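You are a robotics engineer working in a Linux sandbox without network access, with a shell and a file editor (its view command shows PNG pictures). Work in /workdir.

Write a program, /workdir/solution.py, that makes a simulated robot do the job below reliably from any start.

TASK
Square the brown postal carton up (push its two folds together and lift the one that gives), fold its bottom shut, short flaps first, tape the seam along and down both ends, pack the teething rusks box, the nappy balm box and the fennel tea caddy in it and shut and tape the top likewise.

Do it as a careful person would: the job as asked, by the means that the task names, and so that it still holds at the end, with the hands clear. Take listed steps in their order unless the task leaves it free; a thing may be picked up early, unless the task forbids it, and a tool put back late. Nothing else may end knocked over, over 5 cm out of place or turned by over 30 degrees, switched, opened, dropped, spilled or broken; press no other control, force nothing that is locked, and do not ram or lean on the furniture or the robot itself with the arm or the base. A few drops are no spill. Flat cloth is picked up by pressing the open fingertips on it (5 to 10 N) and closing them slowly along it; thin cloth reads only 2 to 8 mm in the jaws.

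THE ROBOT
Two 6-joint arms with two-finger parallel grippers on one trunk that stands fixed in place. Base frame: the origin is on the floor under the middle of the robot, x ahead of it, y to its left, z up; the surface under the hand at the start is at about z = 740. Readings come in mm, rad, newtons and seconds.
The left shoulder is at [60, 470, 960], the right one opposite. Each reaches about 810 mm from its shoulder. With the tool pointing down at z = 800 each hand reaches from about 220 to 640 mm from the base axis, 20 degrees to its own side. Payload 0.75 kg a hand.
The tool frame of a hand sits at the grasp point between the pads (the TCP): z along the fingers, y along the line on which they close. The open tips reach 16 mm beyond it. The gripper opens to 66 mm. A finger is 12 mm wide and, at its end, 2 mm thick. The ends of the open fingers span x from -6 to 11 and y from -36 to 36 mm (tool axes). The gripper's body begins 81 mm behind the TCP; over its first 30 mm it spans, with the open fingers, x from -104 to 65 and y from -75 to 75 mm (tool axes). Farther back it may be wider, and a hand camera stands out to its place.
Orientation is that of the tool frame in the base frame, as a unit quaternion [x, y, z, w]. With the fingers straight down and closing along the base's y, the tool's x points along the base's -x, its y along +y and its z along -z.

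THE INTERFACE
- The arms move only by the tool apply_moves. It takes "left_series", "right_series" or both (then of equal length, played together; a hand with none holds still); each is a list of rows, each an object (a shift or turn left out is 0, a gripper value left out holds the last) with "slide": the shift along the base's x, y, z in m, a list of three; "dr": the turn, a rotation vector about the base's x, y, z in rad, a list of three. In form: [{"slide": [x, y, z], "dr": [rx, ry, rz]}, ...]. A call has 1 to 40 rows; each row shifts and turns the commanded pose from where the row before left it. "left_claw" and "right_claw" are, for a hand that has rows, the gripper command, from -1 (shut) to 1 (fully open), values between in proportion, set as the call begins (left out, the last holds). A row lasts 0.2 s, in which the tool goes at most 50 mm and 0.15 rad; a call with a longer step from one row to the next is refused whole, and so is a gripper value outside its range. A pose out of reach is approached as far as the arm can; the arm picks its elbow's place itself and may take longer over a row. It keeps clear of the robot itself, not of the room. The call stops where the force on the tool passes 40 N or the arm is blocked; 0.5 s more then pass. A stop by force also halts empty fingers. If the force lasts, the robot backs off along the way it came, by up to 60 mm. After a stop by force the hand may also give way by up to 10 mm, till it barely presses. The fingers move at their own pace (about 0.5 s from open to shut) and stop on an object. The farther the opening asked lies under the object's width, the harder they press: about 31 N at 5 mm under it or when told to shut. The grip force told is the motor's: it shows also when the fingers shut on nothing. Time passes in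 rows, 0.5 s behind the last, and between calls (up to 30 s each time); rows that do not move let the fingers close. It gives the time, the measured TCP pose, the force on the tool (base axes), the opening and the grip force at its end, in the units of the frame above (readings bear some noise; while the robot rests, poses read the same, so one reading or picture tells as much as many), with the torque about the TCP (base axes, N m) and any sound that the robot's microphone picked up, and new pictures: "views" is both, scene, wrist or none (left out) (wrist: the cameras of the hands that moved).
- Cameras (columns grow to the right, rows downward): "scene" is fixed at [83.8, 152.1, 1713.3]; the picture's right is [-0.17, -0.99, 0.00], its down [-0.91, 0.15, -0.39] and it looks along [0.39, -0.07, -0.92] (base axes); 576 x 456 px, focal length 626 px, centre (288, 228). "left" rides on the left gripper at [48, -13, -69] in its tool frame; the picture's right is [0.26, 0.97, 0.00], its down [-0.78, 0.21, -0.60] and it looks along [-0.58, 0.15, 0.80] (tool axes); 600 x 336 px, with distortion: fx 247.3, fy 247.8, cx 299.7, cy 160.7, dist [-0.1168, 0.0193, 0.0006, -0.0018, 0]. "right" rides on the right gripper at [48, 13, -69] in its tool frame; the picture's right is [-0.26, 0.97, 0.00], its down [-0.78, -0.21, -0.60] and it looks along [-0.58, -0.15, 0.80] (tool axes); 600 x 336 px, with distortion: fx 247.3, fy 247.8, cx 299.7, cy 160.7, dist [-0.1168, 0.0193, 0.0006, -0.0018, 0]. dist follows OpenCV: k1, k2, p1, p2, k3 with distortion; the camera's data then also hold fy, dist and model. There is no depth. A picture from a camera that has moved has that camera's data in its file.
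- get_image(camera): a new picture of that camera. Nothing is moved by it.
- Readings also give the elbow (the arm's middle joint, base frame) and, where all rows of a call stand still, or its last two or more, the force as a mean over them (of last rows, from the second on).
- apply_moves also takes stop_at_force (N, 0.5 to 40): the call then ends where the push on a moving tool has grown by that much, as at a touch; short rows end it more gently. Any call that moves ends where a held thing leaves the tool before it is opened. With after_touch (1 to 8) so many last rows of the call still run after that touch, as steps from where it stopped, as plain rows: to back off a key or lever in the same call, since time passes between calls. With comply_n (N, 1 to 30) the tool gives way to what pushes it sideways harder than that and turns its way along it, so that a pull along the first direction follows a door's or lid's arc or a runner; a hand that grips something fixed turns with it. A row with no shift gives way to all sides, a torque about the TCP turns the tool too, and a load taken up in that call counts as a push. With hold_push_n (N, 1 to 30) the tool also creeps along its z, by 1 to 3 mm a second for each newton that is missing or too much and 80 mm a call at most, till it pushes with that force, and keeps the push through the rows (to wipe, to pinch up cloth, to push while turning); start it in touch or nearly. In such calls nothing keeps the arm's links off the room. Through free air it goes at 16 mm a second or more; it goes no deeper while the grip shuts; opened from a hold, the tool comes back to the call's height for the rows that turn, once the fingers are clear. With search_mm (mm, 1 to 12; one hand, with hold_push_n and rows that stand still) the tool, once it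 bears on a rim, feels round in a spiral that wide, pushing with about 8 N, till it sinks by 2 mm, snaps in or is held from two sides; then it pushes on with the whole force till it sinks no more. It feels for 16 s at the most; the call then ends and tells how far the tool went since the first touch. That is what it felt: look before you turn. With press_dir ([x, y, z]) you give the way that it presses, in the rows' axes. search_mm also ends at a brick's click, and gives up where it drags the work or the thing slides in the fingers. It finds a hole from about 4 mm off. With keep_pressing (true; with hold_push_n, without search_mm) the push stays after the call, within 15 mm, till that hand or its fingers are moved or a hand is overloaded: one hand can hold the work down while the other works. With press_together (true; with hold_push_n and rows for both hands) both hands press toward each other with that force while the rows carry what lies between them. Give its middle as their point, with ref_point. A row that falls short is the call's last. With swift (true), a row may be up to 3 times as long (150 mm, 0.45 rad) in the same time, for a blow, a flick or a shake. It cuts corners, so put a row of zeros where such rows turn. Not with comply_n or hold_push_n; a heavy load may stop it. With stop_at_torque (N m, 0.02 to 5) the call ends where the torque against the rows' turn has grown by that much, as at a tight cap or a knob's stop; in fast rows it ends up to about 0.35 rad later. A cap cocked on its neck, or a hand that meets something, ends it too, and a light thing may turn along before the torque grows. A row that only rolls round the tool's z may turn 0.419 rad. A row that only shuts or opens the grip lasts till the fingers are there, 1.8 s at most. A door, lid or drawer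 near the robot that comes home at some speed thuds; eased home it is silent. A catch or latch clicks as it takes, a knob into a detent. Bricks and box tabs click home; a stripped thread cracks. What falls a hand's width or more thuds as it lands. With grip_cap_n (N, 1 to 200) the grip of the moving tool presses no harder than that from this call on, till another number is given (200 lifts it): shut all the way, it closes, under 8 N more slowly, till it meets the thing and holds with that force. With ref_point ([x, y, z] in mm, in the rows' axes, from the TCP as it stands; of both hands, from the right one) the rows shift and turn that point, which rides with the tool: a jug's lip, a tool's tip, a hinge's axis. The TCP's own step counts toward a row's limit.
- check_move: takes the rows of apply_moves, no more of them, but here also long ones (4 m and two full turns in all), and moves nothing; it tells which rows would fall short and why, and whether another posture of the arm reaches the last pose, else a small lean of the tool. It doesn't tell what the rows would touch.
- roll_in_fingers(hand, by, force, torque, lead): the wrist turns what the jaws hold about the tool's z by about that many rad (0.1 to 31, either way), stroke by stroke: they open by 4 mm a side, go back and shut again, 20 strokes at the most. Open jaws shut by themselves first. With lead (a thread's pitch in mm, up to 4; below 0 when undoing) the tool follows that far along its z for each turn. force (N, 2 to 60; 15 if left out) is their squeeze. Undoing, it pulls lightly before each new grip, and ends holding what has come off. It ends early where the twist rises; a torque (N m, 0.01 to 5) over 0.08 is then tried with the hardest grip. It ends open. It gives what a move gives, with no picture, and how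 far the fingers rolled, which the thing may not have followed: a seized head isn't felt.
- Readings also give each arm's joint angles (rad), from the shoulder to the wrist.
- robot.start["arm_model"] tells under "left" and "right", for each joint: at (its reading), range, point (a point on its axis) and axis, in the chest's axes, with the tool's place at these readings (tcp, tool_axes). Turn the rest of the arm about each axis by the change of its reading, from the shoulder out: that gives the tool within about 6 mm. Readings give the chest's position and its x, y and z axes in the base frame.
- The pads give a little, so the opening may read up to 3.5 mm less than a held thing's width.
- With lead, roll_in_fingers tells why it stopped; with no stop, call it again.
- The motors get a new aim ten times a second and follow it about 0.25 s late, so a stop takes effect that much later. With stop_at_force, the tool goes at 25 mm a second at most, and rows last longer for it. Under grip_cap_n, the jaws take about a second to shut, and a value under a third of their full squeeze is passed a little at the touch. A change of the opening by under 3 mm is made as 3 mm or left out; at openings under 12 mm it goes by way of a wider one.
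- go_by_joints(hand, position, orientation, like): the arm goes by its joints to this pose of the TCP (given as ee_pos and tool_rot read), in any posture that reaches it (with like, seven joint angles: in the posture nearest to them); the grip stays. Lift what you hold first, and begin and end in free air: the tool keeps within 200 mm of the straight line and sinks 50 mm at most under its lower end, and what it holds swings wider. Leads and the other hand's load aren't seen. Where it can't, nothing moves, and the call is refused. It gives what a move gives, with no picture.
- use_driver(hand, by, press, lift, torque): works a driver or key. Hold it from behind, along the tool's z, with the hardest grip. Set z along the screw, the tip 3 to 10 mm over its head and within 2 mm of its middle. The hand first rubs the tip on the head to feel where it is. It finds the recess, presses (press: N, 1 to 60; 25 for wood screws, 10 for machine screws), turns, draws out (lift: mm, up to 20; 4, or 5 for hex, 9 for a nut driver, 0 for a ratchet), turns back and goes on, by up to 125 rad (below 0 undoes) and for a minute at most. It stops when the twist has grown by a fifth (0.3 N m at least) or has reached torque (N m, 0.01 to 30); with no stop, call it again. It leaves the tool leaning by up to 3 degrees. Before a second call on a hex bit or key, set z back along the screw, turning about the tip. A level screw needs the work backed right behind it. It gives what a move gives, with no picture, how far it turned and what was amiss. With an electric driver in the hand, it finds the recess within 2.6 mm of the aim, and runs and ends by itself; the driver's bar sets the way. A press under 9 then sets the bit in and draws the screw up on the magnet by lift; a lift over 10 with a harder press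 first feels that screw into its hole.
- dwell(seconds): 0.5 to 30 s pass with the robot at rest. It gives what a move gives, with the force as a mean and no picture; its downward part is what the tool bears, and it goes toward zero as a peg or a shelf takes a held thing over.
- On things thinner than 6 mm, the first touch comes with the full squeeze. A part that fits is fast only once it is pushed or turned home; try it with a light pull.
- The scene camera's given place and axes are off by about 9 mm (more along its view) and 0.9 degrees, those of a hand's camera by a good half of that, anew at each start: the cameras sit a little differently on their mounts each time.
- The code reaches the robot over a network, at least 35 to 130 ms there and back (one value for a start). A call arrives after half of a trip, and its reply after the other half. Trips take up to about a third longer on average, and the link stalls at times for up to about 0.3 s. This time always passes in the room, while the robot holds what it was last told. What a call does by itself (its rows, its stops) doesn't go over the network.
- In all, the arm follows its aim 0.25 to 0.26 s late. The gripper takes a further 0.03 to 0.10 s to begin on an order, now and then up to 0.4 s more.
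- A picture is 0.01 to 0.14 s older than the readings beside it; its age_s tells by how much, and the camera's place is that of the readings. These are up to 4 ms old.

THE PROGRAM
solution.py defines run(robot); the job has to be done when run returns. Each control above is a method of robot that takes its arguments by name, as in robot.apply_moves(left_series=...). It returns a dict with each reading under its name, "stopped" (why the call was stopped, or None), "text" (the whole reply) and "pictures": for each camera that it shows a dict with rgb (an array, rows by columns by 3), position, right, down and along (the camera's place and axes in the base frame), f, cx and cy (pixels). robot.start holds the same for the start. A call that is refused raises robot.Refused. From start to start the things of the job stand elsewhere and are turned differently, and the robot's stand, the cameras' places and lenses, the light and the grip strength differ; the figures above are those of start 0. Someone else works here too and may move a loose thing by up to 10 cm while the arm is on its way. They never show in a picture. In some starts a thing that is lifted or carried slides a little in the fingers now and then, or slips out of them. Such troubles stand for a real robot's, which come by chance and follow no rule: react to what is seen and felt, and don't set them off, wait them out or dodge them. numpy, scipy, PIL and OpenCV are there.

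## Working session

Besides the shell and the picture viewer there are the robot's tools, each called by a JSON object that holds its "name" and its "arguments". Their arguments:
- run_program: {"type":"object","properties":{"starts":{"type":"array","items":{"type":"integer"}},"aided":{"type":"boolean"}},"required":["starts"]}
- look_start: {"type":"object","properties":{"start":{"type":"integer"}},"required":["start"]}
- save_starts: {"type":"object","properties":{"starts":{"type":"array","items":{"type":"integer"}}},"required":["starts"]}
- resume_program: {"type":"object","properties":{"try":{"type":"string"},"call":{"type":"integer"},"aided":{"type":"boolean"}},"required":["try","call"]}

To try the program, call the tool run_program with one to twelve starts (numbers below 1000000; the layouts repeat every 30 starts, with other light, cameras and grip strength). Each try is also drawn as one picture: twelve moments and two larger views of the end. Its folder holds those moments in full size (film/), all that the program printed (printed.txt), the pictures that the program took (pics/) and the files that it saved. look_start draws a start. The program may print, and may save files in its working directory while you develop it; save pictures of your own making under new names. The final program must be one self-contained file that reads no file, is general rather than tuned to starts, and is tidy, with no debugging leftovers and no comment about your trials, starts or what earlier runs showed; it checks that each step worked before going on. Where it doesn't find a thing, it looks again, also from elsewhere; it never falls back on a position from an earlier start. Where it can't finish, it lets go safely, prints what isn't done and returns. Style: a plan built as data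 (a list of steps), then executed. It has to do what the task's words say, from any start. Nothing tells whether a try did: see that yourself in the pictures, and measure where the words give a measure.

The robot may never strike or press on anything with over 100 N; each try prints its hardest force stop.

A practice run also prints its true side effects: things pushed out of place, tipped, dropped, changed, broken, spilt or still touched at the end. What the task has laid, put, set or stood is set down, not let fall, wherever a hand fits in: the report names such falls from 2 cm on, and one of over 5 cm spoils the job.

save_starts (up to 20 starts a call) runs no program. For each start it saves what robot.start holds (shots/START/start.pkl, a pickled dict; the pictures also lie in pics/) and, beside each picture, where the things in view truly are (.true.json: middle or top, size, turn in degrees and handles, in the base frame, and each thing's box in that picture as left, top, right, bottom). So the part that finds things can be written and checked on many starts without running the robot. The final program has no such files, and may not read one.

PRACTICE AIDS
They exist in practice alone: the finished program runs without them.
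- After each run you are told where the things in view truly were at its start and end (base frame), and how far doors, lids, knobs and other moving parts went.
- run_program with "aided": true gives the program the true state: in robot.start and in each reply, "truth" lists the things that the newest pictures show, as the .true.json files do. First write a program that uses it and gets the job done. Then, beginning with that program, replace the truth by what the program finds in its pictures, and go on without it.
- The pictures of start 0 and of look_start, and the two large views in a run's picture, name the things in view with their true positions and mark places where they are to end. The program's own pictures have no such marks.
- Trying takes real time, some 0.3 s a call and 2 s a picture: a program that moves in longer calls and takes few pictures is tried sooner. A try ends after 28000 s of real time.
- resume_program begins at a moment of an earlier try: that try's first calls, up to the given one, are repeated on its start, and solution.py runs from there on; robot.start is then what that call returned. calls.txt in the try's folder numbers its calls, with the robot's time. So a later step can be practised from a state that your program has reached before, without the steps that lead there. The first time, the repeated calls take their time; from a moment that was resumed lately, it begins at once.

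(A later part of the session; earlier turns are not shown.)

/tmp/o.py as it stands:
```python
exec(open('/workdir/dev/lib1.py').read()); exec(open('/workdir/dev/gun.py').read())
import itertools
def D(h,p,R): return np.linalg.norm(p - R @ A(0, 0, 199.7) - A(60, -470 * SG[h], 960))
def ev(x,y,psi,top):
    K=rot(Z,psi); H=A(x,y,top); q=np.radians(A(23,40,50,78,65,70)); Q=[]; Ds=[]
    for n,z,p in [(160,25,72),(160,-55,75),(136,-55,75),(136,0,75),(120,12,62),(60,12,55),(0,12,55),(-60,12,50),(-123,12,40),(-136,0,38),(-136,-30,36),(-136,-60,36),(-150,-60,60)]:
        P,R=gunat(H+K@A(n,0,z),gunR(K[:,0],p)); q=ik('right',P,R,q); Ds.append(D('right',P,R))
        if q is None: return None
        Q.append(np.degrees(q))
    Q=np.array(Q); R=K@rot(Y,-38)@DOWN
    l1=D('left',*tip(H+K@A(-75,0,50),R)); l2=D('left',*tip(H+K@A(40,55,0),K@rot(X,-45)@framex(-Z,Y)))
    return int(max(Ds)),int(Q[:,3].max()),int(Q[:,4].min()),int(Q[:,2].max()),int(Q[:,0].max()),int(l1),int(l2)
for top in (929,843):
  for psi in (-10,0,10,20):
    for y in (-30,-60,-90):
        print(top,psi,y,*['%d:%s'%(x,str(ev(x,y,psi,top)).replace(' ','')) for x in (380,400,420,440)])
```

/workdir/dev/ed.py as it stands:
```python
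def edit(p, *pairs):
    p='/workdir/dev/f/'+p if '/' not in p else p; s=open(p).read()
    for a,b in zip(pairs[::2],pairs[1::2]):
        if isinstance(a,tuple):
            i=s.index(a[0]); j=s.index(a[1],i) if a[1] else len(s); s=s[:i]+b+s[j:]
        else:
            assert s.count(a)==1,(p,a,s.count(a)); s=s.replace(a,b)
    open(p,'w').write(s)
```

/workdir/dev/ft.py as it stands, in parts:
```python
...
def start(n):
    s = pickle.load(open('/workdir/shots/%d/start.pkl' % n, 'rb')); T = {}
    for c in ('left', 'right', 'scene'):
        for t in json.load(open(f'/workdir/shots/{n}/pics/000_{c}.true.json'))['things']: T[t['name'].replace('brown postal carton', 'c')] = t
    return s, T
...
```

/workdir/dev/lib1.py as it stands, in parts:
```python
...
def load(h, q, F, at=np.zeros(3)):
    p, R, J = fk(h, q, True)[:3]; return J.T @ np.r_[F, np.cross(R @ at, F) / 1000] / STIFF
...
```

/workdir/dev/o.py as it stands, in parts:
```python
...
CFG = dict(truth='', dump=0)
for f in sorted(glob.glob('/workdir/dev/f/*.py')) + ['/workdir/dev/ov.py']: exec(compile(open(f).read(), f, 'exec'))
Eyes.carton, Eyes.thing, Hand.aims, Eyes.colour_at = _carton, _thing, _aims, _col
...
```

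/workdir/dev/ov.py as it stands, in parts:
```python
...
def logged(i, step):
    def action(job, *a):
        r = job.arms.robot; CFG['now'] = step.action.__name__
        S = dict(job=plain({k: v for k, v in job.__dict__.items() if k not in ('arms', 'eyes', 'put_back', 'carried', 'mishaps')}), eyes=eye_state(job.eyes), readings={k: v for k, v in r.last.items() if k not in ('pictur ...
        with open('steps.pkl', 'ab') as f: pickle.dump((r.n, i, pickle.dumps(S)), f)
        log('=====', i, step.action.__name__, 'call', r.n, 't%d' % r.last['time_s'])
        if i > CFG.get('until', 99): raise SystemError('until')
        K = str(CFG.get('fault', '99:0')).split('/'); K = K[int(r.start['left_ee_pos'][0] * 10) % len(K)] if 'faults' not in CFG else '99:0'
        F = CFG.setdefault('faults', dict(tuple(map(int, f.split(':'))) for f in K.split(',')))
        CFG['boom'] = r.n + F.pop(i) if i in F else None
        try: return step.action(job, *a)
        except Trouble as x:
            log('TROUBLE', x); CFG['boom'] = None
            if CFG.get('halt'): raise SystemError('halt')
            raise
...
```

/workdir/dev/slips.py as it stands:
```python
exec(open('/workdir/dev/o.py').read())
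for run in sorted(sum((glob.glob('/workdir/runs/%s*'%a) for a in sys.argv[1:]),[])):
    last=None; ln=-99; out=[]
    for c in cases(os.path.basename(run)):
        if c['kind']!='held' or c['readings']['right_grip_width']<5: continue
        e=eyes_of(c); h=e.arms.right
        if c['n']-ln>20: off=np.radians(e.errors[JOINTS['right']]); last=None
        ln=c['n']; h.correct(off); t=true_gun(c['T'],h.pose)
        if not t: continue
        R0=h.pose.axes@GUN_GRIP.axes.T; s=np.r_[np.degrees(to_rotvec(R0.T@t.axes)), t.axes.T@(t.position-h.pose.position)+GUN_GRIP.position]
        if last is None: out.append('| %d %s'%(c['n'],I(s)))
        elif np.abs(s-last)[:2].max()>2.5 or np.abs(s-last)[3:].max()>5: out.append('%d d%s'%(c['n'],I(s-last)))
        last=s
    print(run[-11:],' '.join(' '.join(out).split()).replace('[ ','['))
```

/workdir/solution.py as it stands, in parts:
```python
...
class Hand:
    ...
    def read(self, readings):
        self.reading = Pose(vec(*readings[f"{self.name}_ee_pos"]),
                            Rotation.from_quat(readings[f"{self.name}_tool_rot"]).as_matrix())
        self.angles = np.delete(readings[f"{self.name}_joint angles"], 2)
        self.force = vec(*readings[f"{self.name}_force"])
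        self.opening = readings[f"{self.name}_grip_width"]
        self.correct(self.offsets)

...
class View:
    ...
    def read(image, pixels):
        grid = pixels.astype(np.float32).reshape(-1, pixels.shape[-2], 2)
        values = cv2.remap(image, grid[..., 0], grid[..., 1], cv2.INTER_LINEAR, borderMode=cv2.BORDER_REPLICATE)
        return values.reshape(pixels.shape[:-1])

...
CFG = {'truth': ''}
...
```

{"name": "run_program", "arguments": {"starts": [47,48,40,46], "aided": true}}

```text
start 47: the program ran to its end; ended at 1082 s after 560 calls; force stops 0; side effects: none; picture: runs/084_start47/film.png
truly, at the start (base frame, mm): brown postal carton middle [399.0, 21.0, 742.0], turned -79.0 degrees; teething rusks box middle [460.0, 330.0, 779.0], turned -74.0 degrees; brown postal carton inside top [355.0, 12.0, 828.0], turned -79.0 degrees; nappy balm box middle [292.0, 281.0, 761.0], turned -70.0 degrees; fennel tea caddy middle [376.0, 306.0, 780.0], turned -74.0 degrees; brown postal carton front bottom flap middle [307.0, 3.0, 742.0], turned to 0.0 degrees (shut 90.0, open 0.0); brown postal carton left bottom flap middle [304.0, 38.0, 749.0], turned to 0.0 degrees (shut 90.0, open 0.0); brown postal carton left wall middle [392.0, 55.0, 749.0], turned to 2.0 degrees (shut 90.0, open 0.0); brown postal carton back bottom flap middle [339.0, -164.0, 752.0], turned to 0.0 degrees (shut 90.0, open 0.0); brown postal carton back wall middle [431.0, -146.0, 752.0], turned to 178.0 degrees (shut 90.0, open 0.0); cream goods tray middle [378.0, 306.0, 747.0], turned -74.0 degrees; brown postal carton front top flap middle [491.0, 39.0, 742.0], turned to 0.0 degrees (shut 90.0, open 0.0); brown postal carton left top flap middle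 [480.0, 73.0, 749.0], turned to 0.0 degrees (shut 90.0, open 0.0); brown postal carton back top flap middle [523.0, -128.0, 752.0], turned to 0.0 degrees (shut 90.0, open 0.0); red tape gun middle [505.0, -390.0, 769.0], turned 6.0 degrees
truly, at the end (base frame, mm): brown postal carton middle [363.0, 17.0, 792.0], turned 12.0 degrees; cream goods tray middle [378.0, 306.0, 747.0], turned -74.0 degrees; brown postal carton back wall middle [407.0, -151.0, 792.0], turned to 92.1 degrees (shut 90.0, open 0.0); brown postal carton back top flap middle [397.0, -109.0, 843.0], turned to 89.9 degrees (shut 90.0, open 0.0); red tape gun middle [514.0, -386.0, 769.0], turned 6.0 degrees; brown postal carton left top flap middle [308.0, -82.0, 839.0], turned to 90.0 degrees (shut 90.0, open 0.0); brown postal carton left wall middle [266.0, -93.0, 792.0], turned to 87.9 degrees (shut 90.0, open 0.0); brown postal carton front top flap middle [372.0, -25.0, 843.0], turned to 90.3 degrees (shut 90.0, open 0.0); brown postal carton right top flap middle [462.0, -51.0, 836.0], turned to 94.5 degrees (shut 90.0, open 0.0); brown postal carton right wall middle [504.0, -41.0, 792.0], turned to 87.9 degrees (shut 90.0, open 0.0)
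truly, parts that move: brown postal carton front bottom flap turns from 90 (shut) to 0 (open) degrees: 0 at the start, -32.4 to 90.4 on the way, 90.1 at the end; brown postal carton left bottom flap turns from 90 (shut) to 0 (open) degrees: 0 at the start, -0.6 to 154 on the way, 89.8 at the end; brown postal carton left wall turns from 90 (shut) to 0 (open) degrees: 2 at the start, 2 to 131.7 on the way, 87.9 at the end; brown postal carton back bottom flap turns from 90 (shut) to 0 (open) degrees: 0 at the start, -32.6 to 90.5 on the way, 90 at the end; brown postal carton back wall turns from 90 (shut) to 0 (open) degrees: 178 at the start, 48.3 to 178 on the way, 92.1 at the end; brown postal carton front top flap turns from 90 (shut) to 0 (open) degrees: 0 at the start, -50 to 90.3 on the way, 90.3 at the end; brown postal carton left top flap turns from 90 (shut) to 0 (open) degrees: 0 at the start, -0.1 to 94.2 on the way, 90 at the end; brown postal carton back top flap turns from 90 (shut) to 0 (open) degrees: 0 at the start, -50.8 to 90.4 on the way, 89.9 at the end
The carton is packed and taped.

start 48: the program ran to its end; ended at 1080 s after 567 calls; force stops 0; side effects: none; picture: runs/084_start48/film.png
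truly, at the start (base frame, mm): brown postal carton middle [456.0, 6.0, 742.0], turned -94.0 degrees; teething rusks box middle [562.0, 277.0, 779.0], turned -87.0 degrees; brown postal carton inside top [412.0, 9.0, 828.0], turned -94.0 degrees; nappy balm box middle [388.0, 269.0, 761.0], turned -83.0 degrees; fennel tea caddy middle [475.0, 273.0, 780.0], turned -87.0 degrees; brown postal carton back bottom flap middle [350.0, -156.0, 752.0], turned to 0.0 degrees (shut 90.0, open 0.0); brown postal carton front bottom flap middle [363.0, 13.0, 742.0], turned to 0.0 degrees (shut 90.0, open 0.0); brown postal carton back wall middle [443.0, -164.0, 752.0], turned to 178.0 degrees (shut 90.0, open 0.0); brown postal carton left bottom flap middle [370.0, 48.0, 749.0], turned to 0.0 degrees (shut 90.0, open 0.0); brown postal carton left wall middle [459.0, 41.0, 749.0], turned to 2.0 degrees (shut 90.0, open 0.0); cream goods tray middle [477.0, 273.0, 747.0], turned -87.0 degrees; brown postal carton back top flap middle [537.0, -171.0, 752.0], turned to 0.0 degrees (shut 90.0, open 0.0); brown postal carton front top flap middle [550.0, -2.0, 742.0], turned to 0.0 degrees (shut 90.0, open 0.0); brown postal carton left top flap middle [549.0, 34.0, 749.0], turned to 0.0 degrees (shut 90.0, open 0.0); red tape gun middle [406.0, -402.0, 769.0], turned 35.0 degrees; postal carton leaflet middle [765.0, -167.0, 873.0], turned -106.0 degrees
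truly, at the end (base frame, mm): brown postal carton middle [368.0, 15.0, 792.0], turned 12.0 degrees; red tape gun middle [418.0, -395.0, 769.0], turned 35.0 degrees; cream goods tray middle [477.0, 273.0, 747.0], turned -87.0 degrees; brown postal carton back wall middle [411.0, -153.0, 792.0], turned to 92.3 degrees (shut 90.0, open 0.0); brown postal carton back top flap middle [402.0, -111.0, 843.0], turned to 89.9 degrees (shut 90.0, open 0.0); brown postal carton left top flap middle [313.0, -85.0, 839.0], turned to 90.0 degrees (shut 90.0, open 0.0); brown postal carton left wall middle [271.0, -95.0, 792.0], turned to 87.7 degrees (shut 90.0, open 0.0); brown postal carton front top flap middle [377.0, -27.0, 843.0], turned to 90.3 degrees (shut 90.0, open 0.0); brown postal carton right top flap middle [467.0, -54.0, 835.0], turned to 95.9 degrees (shut 90.0, open 0.0); brown postal carton right wall middle [509.0, -43.0, 792.0], turned to 87.7 degrees (shut 90.0, open 0.0)
truly, parts that move: brown postal carton back bottom flap turns from 90 (shut) to 0 (open) degrees: 0 at the start, -33 to 90.5 on the way, 90.1 at the end; brown postal carton front bottom flap turns from 90 (shut) to 0 (open) degrees: 0 at the start, -33.1 to 90.4 on the way, 90.1 at the end; brown postal carton back wall turns from 90 (shut) to 0 (open) degrees: 178 at the start, 49.2 to 178 on the way, 92.3 at the end; brown postal carton left bottom flap turns from 90 (shut) to 0 (open) degrees: 0 at the start, 0 to 156.2 on the way, 89.8 at the end; brown postal carton left wall turns from 90 (shut) to 0 (open) degrees: 2 at the start, 2 to 130.8 on the way, 87.7 at the end; brown postal carton back top flap turns from 90 (shut) to 0 (open) degrees: 0 at the start, -51.4 to 90.4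 on the way, 89.9 at the end; brown postal carton front top flap turns from 90 (shut) to 0 (open) degrees: 0 at the start, -51.1 to 90.3 on the way, 90.3 at the end; brown postal carton left top flap turns from 90 (shut) to 0 (open) degrees: 0 at the start, 0 to 93.5 on the way, 90 at the end
The carton is packed and taped.

start 40: the program ran to its end; ended at 1066 s after 565 calls; force stops 0; side effects: none; picture: runs/084_start40/film.png
truly, at the start (base frame, mm): brown postal carton middle [418.0, 31.0, 742.0], turned -75.0 degrees; teething rusks box middle [473.0, 301.0, 779.0], turned -91.0 degrees; brown postal carton inside top [375.0, 19.0, 828.0], turned -75.0 degrees; nappy balm box middle [298.0, 303.0, 761.0], turned -87.0 degrees; fennel tea caddy middle [386.0, 302.0, 780.0], turned -91.0 degrees; brown postal carton front bottom flap middle [328.0, 6.0, 742.0], turned to 0.0 degrees (shut 90.0, open 0.0); brown postal carton left bottom flap middle [322.0, 41.0, 749.0], turned to 0.0 degrees (shut 90.0, open 0.0); brown postal carton left wall middle [409.0, 64.0, 749.0], turned to 2.0 degrees (shut 90.0, open 0.0); brown postal carton back bottom flap middle [372.0, -158.0, 752.0], turned to 0.0 degrees (shut 90.0, open 0.0); brown postal carton back wall middle [463.0, -133.0, 752.0], turned to 178.0 degrees (shut 90.0, open 0.0); cream goods tray middle [388.0, 302.0, 747.0], turned -91.0 degrees; brown postal carton left top flap middle [496.0, 88.0, 749.0], turned to 0.0 degrees (shut 90.0, open 0.0); brown postal carton front top flap middle [509.0, 55.0, 742.0], turned to 0.0 degrees (shut 90.0, open 0.0); brown postal carton back top flap middle [553.0, -109.0, 752.0], turned to 0.0 degrees (shut 90.0, open 0.0);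 red tape gun middle [455.0, -378.0, 769.0], turned -7.0 degrees
truly, at the end (base frame, mm): brown postal carton middle [362.0, 14.0, 792.0], turned 13.0 degrees; cream goods tray middle [388.0, 302.0, 747.0], turned -91.0 degrees; red tape gun middle [463.0, -377.0, 769.0], turned -7.0 degrees; brown postal carton back wall middle [408.0, -153.0, 792.0], turned to 92.0 degrees (shut 90.0, open 0.0); brown postal carton back top flap middle [398.0, -111.0, 843.0], turned to 89.9 degrees (shut 90.0, open 0.0); brown postal carton left top flap middle [308.0, -86.0, 839.0], turned to 90.0 degrees (shut 90.0, open 0.0); brown postal carton left wall middle [267.0, -98.0, 792.0], turned to 88.0 degrees (shut 90.0, open 0.0); brown postal carton front top flap middle [372.0, -28.0, 843.0], turned to 90.3 degrees (shut 90.0, open 0.0); brown postal carton right top flap middle [462.0, -53.0, 835.0], turned to 95.4 degrees (shut 90.0, open 0.0); brown postal carton right wall middle [504.0, -42.0, 792.0], turned to 88.0 degrees (shut 90.0, open 0.0)
truly, parts that move: brown postal carton front bottom flap turns from 90 (shut) to 0 (open) degrees: 0 at the start, -32.3 to 90.5 on the way, 90 at the end; brown postal carton left bottom flap turns from 90 (shut) to 0 (open) degrees: 0 at the start, 0 to 159.2 on the way, 89.8 at the end; brown postal carton left wall turns from 90 (shut) to 0 (open) degrees: 2 at the start, 2 to 131.6 on the way, 88 at the end; brown postal carton back bottom flap turns from 90 (shut) to 0 (open) degrees: 0 at the start, -33.6 to 90.4 on the way, 90 at the end; brown postal carton back wall turns from 90 (shut) to 0 (open) degrees: 178 at the start, 48.4 to 178 on the way, 92 at the end; brown postal carton left top flap turns from 90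 (shut) to 0 (open) degrees: 0 at the start, 0 to 93.2 on the way, 90 at the end; brown postal carton front top flap turns from 90 (shut) to 0 (open) degrees: 0 at the start, -49.8 to 90.3 on the way, 90.3 at the end; brown postal carton back top flap turns from 90 (shut) to 0 (open) degrees: 0 at the start, -51.8 to 90.4 on the way, 89.9 at the end
The carton is packed and taped.

start 46: the program ran to its end; ended at 1057 s after 554 calls; force stops 0; side effects: none; picture: runs/084_start46/film.png
truly, at the start (base frame, mm): brown postal carton middle [427.0, 43.0, 742.0], turned -76.0 degrees; teething rusks box middle [517.0, 290.0, 779.0], turned -96.0 degrees; brown postal carton inside top [384.0, 33.0, 828.0], turned -76.0 degrees; nappy balm box middle [343.0, 308.0, 761.0], turned -92.0 degrees; fennel tea caddy middle [430.0, 299.0, 780.0], turned -96.0 degrees; brown postal carton front bottom flap middle [336.0, 21.0, 742.0], turned to 0.0 degrees (shut 90.0, open 0.0); brown postal carton left bottom flap middle [331.0, 56.0, 749.0], turned to 0.0 degrees (shut 90.0, open 0.0); brown postal carton left wall middle [418.0, 78.0, 749.0], turned to 2.0 degrees (shut 90.0, open 0.0); brown postal carton back bottom flap middle [377.0, -144.0, 752.0], turned to 0.0 degrees (shut 90.0, open 0.0); brown postal carton back wall middle [468.0, -121.0, 752.0], turned to 178.0 degrees (shut 90.0, open 0.0); brown postal carton left top flap middle [506.0, 99.0, 749.0], turned to 0.0 degrees (shut 90.0, open 0.0); brown postal carton front top flap middle [518.0, 66.0, 742.0], turned to 0.0 degrees (shut 90.0, open 0.0); cream goods tray middle [432.0, 299.0, 747.0], turned -96.0 degrees; brown postal carton back top flap middle [559.0, -99.0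, 752.0], turned to 0.0 degrees (shut 90.0, open 0.0); red tape gun middle [524.0, -358.0, 769.0], turned 15.0 degrees
truly, at the end (base frame, mm): brown postal carton middle [361.0, 19.0, 792.0], turned 13.0 degrees; cream goods tray middle [432.0, 299.0, 747.0], turned -96.0 degrees; brown postal carton back wall middle [407.0, -149.0, 792.0], turned to 92.1 degrees (shut 90.0, open 0.0); brown postal carton back top flap middle [397.0, -107.0, 843.0], turned to 90.0 degrees (shut 90.0, open 0.0); brown postal carton left top flap middle [307.0, -82.0, 839.0], turned to 90.0 degrees (shut 90.0, open 0.0); red tape gun middle [531.0, -358.0, 769.0], turned 13.0 degrees; brown postal carton left wall middle [266.0, -93.0, 792.0], turned to 87.9 degrees (shut 90.0, open 0.0); brown postal carton front top flap middle [371.0, -23.0, 843.0], turned to 90.3 degrees (shut 90.0, open 0.0); brown postal carton right top flap middle [461.0, -48.0, 834.0], turned to 97.3 degrees (shut 90.0, open 0.0); brown postal carton right wall middle [503.0, -37.0, 792.0], turned to 87.9 degrees (shut 90.0, open 0.0)
truly, parts that move: brown postal carton front bottom flap turns from 90 (shut) to 0 (open) degrees: 0 at the start, -31.7 to 90.4 on the way, 90 at the end; brown postal carton left bottom flap turns from 90 (shut) to 0 (open) degrees: 0 at the start, -0.5 to 156.3 on the way, 89.8 at the end; brown postal carton left wall turns from 90 (shut) to 0 (open) degrees: 2 at the start, 2 to 131.4 on the way, 87.9 at the end; brown postal carton back bottom flap turns from 90 (shut) to 0 (open) degrees: 0 at the start, -31.7 to 90.5 on the way, 90.1 at the end; brown postal carton back wall turns from 90 (shut) to 0 (open) degrees: 178 at the start, 48.6 to 178 on the way, 92.1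 at the end; brown postal carton left top flap turns from 90 (shut) to 0 (open) degrees: 0 at the start, -0.3 to 92.4 on the way, 90 at the end; brown postal carton front top flap turns from 90 (shut) to 0 (open) degrees: 0 at the start, -52.8 to 90.3 on the way, 90.3 at the end; brown postal carton back top flap turns from 90 (shut) to 0 (open) degrees: 0 at the start, -48.9 to 90.5 on the way, 90 at the end
The carton is packed and taped.
```

```bash
cd /workdir; dev/LS 084; for f in runs/08[4]*/log.txt; do awk -v f=${f:9:7} '/ T \[/{ s=$0; sub(/.*> /,"",s); sub(/ p.*/,"",s); gsub(/[][]/,"",s); split(s,a," "); if ($0 ~ /T \[135 -46/ && $0 ~ /rip/ && !far) far=a[3]; if ($0 ~ /-1.5, -8/) top=a[1]; if ($0 ~ /T \[-135/) {if(!first)first=a[3]; near=a[3]}; if ($0 ~ /T \[-157/) {printf "%s(far %s top %s near %s..%s) ", f, far, top, first, near; far=0; first=0} }' $f; echo; done; python3 dev/slips.py 084
```

```text
## 084_start40
2 square_up: 72 STOP stopped in row 13 (right hand): the held thing left the tool; the commanded pose is now th
END
## 084_start46
2 square_up: 65 STOP stopped in row 10 (right hand): the held thing left the tool; the commanded pose is now th
END
## 084_start47
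2 square_up: 67 STOP stopped in row 10 (right hand): the held thing left the tool; the commanded pose is now th
END
## 084_start48
2 square_up: 70 STOP stopped in row 10 (right hand): the held thing left the tool; the commanded pose is now th
END
start40(far -45 top -113 near -15..-46) start40(far -47 top -114 near -19..-50) 
start46(far -48 top -114 near -16..-50) start46(far -46 top -118 near -24..-43) 
start47(far -49 top -115 near -18..-51) start47(far -47 top -113 near -17..-49) 
start48(far -46 top -113 near -16..-49) start48(far -48 top -118 near -20..-50) 
084_start40 | 166 [-1 -1 0 -2 -1 1] | 452 [-1 -1 -1 0 -2 -3]
084_start46 | 159 [-1 0 -1 0 2 -7] | 445 [-1 -1 -1 0 2 -6]
084_start47 | 161 [-1 -1 0 1 0 -2] | 447 [-1 -1 0 1 -2 -3]
084_start48 | 165 [0 0 -2 2 4 2] | 453 [-1 -1 -1 1 2 1] 529 d[0 0 -4 8 -2 0]
```

View /workdir/runs/084_start47/film.png

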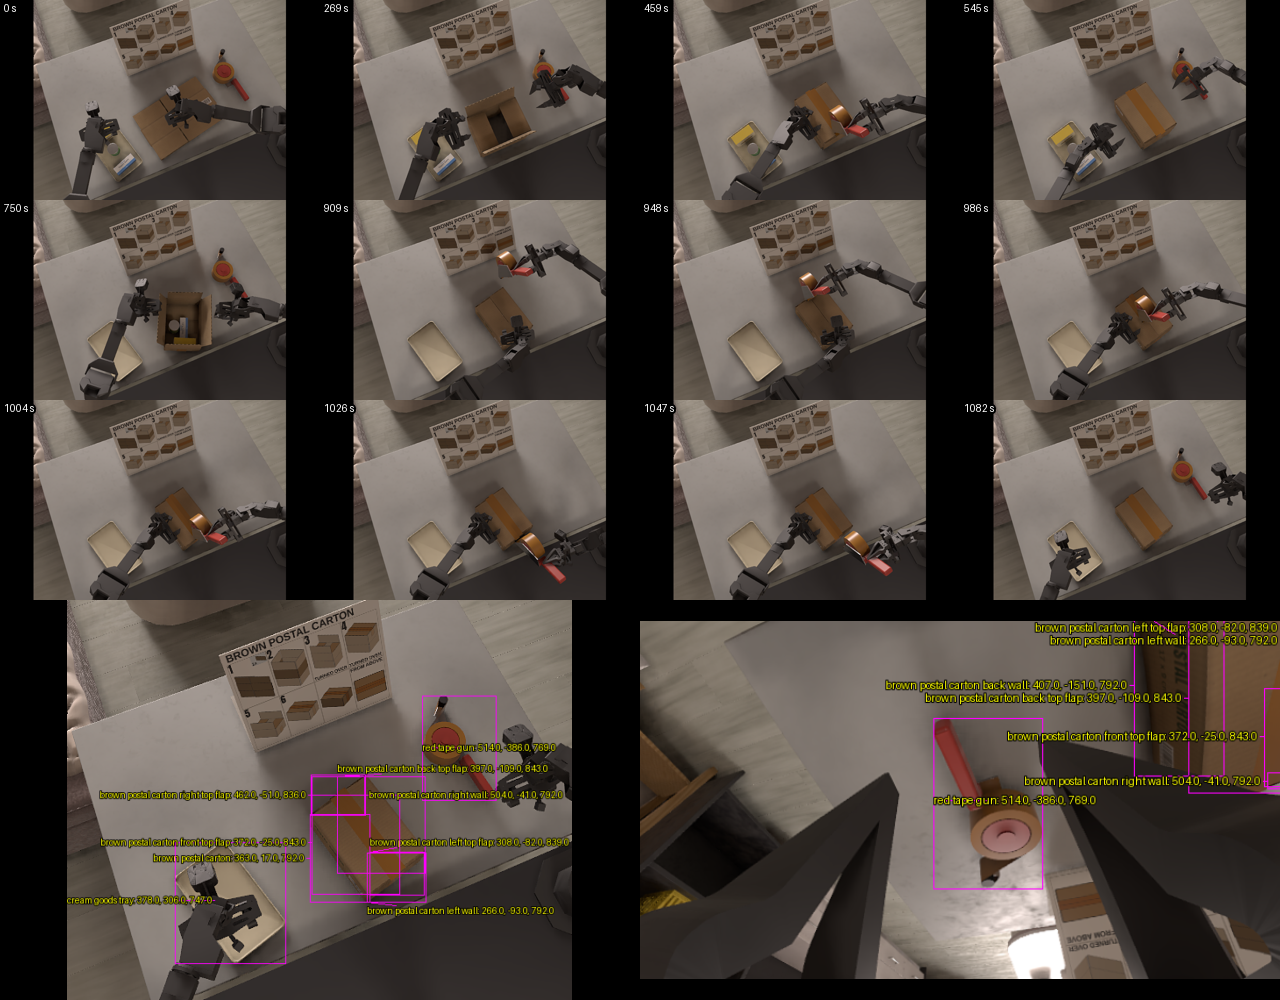

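```bash
cd /workdir; dev/B final; cp solution.py dev/solution_085.py; cp -r dev/f dev/f_085; wc solution.py
```

```text
 1828 10529 86511 solution.py
```

{"name": "run_program", "arguments": {"starts": [60,65]}}

```text
start 60: the program ran to its end; ended at 1105 s after 592 calls; force stops 0; side effects: none; picture: runs/085_start60/film.png
truly, at the start (base frame, mm): brown postal carton middle [447.0, 34.0, 742.0], turned -96.0 degrees; teething rusks box middle [491.0, 326.0, 779.0], turned -80.0 degrees; brown postal carton inside top [403.0, 39.0, 828.0], turned -96.0 degrees; nappy balm box middle [319.0, 297.0, 761.0], turned -76.0 degrees; fennel tea caddy middle [405.0, 312.0, 780.0], turned -80.0 degrees; brown postal carton back bottom flap middle [337.0, -125.0, 752.0], turned to 0.0 degrees (shut 90.0, open 0.0); brown postal carton front bottom flap middle [354.0, 44.0, 742.0], turned to 0.0 degrees (shut 90.0, open 0.0); brown postal carton left bottom flap middle [361.0, 78.0, 749.0], turned to 0.0 degrees (shut 90.0, open 0.0); brown postal carton back wall middle [430.0, -135.0, 752.0], turned to 178.0 degrees (shut 90.0, open 0.0); brown postal carton left wall middle [451.0, 69.0, 749.0], turned to 2.0 degrees (shut 90.0, open 0.0); cream goods tray middle [407.0, 312.0, 747.0], turned -80.0 degrees; brown postal carton back top flap middle [524.0, -144.0, 752.0], turned to 0.0 degrees (shut 90.0, open 0.0); brown postal carton front top flap middle [541.0, 25.0, 742.0], turned to 0.0 degrees (shut 90.0, open 0.0); brown postal carton left top flap middle [540.0, 61.0, 749.0], turned to 0.0 degrees (shut 90.0, open 0.0); red tape gun middle [412.0, -336.0, 769.0], turned 5.0 degrees
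truly, at the end (base frame, mm): brown postal carton middle [362.0, 18.0, 792.0], turned 12.0 degrees; red tape gun middle [422.0, -334.0, 769.0], turned 4.0 degrees; cream goods tray middle [407.0, 312.0, 747.0], turned -80.0 degrees; brown postal carton back wall middle [405.0, -150.0, 792.0], turned to 92.2 degrees (shut 90.0, open 0.0); brown postal carton back top flap middle [396.0, -108.0, 843.0], turned to 89.9 degrees (shut 90.0, open 0.0); brown postal carton left top flap middle [306.0, -82.0, 839.0], turned to 90.0 degrees (shut 90.0, open 0.0); brown postal carton left wall middle [265.0, -93.0, 792.0], turned to 87.8 degrees (shut 90.0, open 0.0); brown postal carton front top flap middle [371.0, -24.0, 843.0], turned to 90.3 degrees (shut 90.0, open 0.0); brown postal carton right top flap middle [461.0, -51.0, 835.0], turned to 95.3 degrees (shut 90.0, open 0.0); brown postal carton right wall middle [503.0, -40.0, 792.0], turned to 87.8 degrees (shut 90.0, open 0.0)
truly, parts that move: brown postal carton back bottom flap turns from 90 (shut) to 0 (open) degrees: 0 at the start, -33.6 to 90.5 on the way, 90.1 at the end; brown postal carton front bottom flap turns from 90 (shut) to 0 (open) degrees: 0 at the start, -30.1 to 90.4 on the way, 90.1 at the end; brown postal carton left bottom flap turns from 90 (shut) to 0 (open) degrees: 0 at the start, -0.3 to 157.9 on the way, 89.8 at the end; brown postal carton back wall turns from 90 (shut) to 0 (open) degrees: 178 at the start, 48 to 178 on the way, 92.2 at the end; brown postal carton left wall turns from 90 (shut) to 0 (open) degrees: 2 at the start, 2 to 132 on the way, 87.8 at the end; brown postal carton back top flap turns from 90 (shut) to 0 (open) degrees: 0 at the start, -49.9 to 90.4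 on the way, 89.9 at the end; brown postal carton front top flap turns from 90 (shut) to 0 (open) degrees: 0 at the start, -52 to 90.3 on the way, 90.3 at the end; brown postal carton left top flap turns from 90 (shut) to 0 (open) degrees: 0 at the start, -1 to 91.7 on the way, 90 at the end
The carton is packed and taped.

start 65: the program ran to its end; ended at 1052 s after 565 calls; force stops 0; side effects: none; picture: runs/085_start65/film.png
truly, at the start (base frame, mm): brown postal carton middle [446.0, 0.0, 742.0], turned -89.0 degrees; teething rusks box middle [556.0, 310.0, 779.0], turned -95.0 degrees; brown postal carton inside top [401.0, -1.0, 828.0], turned -89.0 degrees; nappy balm box middle [382.0, 325.0, 761.0], turned -91.0 degrees; fennel tea caddy middle [469.0, 317.0, 780.0], turned -95.0 degrees; brown postal carton front bottom flap middle [352.0, -2.0, 742.0], turned to 0.0 degrees (shut 90.0, open 0.0); brown postal carton back bottom flap middle [356.0, -172.0, 752.0], turned to 0.0 degrees (shut 90.0, open 0.0); brown postal carton left bottom flap middle [355.0, 33.0, 749.0], turned to 0.0 degrees (shut 90.0, open 0.0); brown postal carton back wall middle [450.0, -170.0, 752.0], turned to 178.0 degrees (shut 90.0, open 0.0); brown postal carton left wall middle [445.0, 35.0, 749.0], turned to 2.0 degrees (shut 90.0, open 0.0); brown postal carton right wall middle [451.0, -205.0, 745.0], turned to 2.0 degrees (shut 90.0, open 0.0); brown postal carton front top flap middle [540.0, 3.0, 742.0], turned to 0.0 degrees (shut 90.0, open 0.0); brown postal carton left top flap middle [535.0, 38.0, 749.0], turned to 0.0 degrees (shut 90.0, open 0.0); brown postal carton back top flap middle [544.0, -167.0, 752.0], turned to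 0.0 degrees (shut 90.0, open 0.0); cream goods tray middle [471.0, 317.0, 747.0], turned -95.0 degrees; red tape gun middle [534.0, -415.0, 769.0], turned 15.0 degrees
truly, at the end (base frame, mm): cream goods tray middle [471.0, 317.0, 747.0], turned -95.0 degrees; brown postal carton back wall middle [408.0, -153.0, 792.0], turned to 92.0 degrees (shut 90.0, open 0.0); brown postal carton back top flap middle [399.0, -111.0, 843.0], turned to 90.0 degrees (shut 90.0, open 0.0); brown postal carton left top flap middle [309.0, -86.0, 839.0], turned to 90.0 degrees (shut 90.0, open 0.0); red tape gun middle [540.0, -413.0, 769.0], turned 15.0 degrees; brown postal carton left wall middle [268.0, -97.0, 792.0], turned to 88.0 degrees (shut 90.0, open 0.0); brown postal carton front top flap middle [374.0, -27.0, 843.0], turned to 90.3 degrees (shut 90.0, open 0.0); brown postal carton right top flap middle [464.0, -53.0, 835.0], turned to 96.0 degrees (shut 90.0, open 0.0); brown postal carton right wall middle [505.0, -42.0, 792.0], turned to 88.0 degrees (shut 90.0, open 0.0)
truly, parts that move: brown postal carton front bottom flap turns from 90 (shut) to 0 (open) degrees: 0 at the start, -32.3 to 90.5 on the way, 90.1 at the end; brown postal carton back bottom flap turns from 90 (shut) to 0 (open) degrees: 0 at the start, -33.4 to 90.4 on the way, 90 at the end; brown postal carton left bottom flap turns from 90 (shut) to 0 (open) degrees: 0 at the start, 0 to 158.9 on the way, 89.8 at the end; brown postal carton back wall turns from 90 (shut) to 0 (open) degrees: 178 at the start, 49.6 to 178 on the way, 92 at the end; brown postal carton left wall turns from 90 (shut) to 0 (open) degrees: 2 at the start, 2 to 130.4 on the way, 88 at the end; brown postal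 carton right wall turns from 90 (shut) to 0 (open) degrees: 2 at the start, 2 to 130.4 on the way, 88 at the end; brown postal carton front top flap turns from 90 (shut) to 0 (open) degrees: 0 at the start, -51.6 to 90.3 on the way, 90.3 at the end; brown postal carton left top flap turns from 90 (shut) to 0 (open) degrees: 0 at the start, -1.6 to 95 on the way, 90 at the end
The carton is packed and taped.
```

```bash
cd /workdir; cat > /tmp/e.py <<'EOF'
exec(open('dev/ed.py').read())
edit('/workdir/dev/ov.py', ("        K = str(CFG.get('fault'", "        CFG['boom'] = r.n"), "        F = CFG.setdefault('faults', min(CFG.get('fault', [(0, {})]), key=lambda k: np.linalg.norm(np.r_[r.start['left_ee_pos'], r.start['right_ee_pos']] - k[0]))[1])\n")
edit('/workdir/dev/B', "    if 'from' in C:\n", '''    if 'fault' in C:   # fault=31@2:23,3:10/32@...
        def home(n):
            R = pickle.loads(pickle.load(open(sorted(glob.glob('/workdir/runs/*_start%s/steps.pkl' % n))[-1], 'rb'))[2])['readings']; return list(R['left_ee_pos']) + list(R['right_ee_pos'])
        C['fault'] = [(home(k.split('@')[0]), dict(tuple(map(int, f.split(':'))) for f in k.split('@')[1].split(','))) for k in C['fault'].split('/')]
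    if 'from' in C:
''')
EOF
python3 /tmp/e.py; dev/B fault=31@2:23,3:10,5:9,9:40,12:14,16:9,20:70/32@2:27,4:9,6:9,8:4,10:9,11:13,13:18,18:9,20:105/33@1:9,2:14,7:6,9:75,14:9,15:9,19:5,20:30/34@2:38,3:12,9:100,10:11,11:11,17:8,18:12,20:12; grep "^CFG" solution.py | cut -c1-200
```

```text
CFG = {'truth': '', 'fault': [([414.9, 416.8, 1091.8, 288.6, -3.8, 1054.4], {2: 23, 3: 10, 5: 9, 9: 40, 12: 14, 16: 9, 20: 70}), ([364.0, 299.2, 1014.2, 352.1, 10.3, 978.1], {2: 27, 4: 9, 6: 9, 8: 4, 
```

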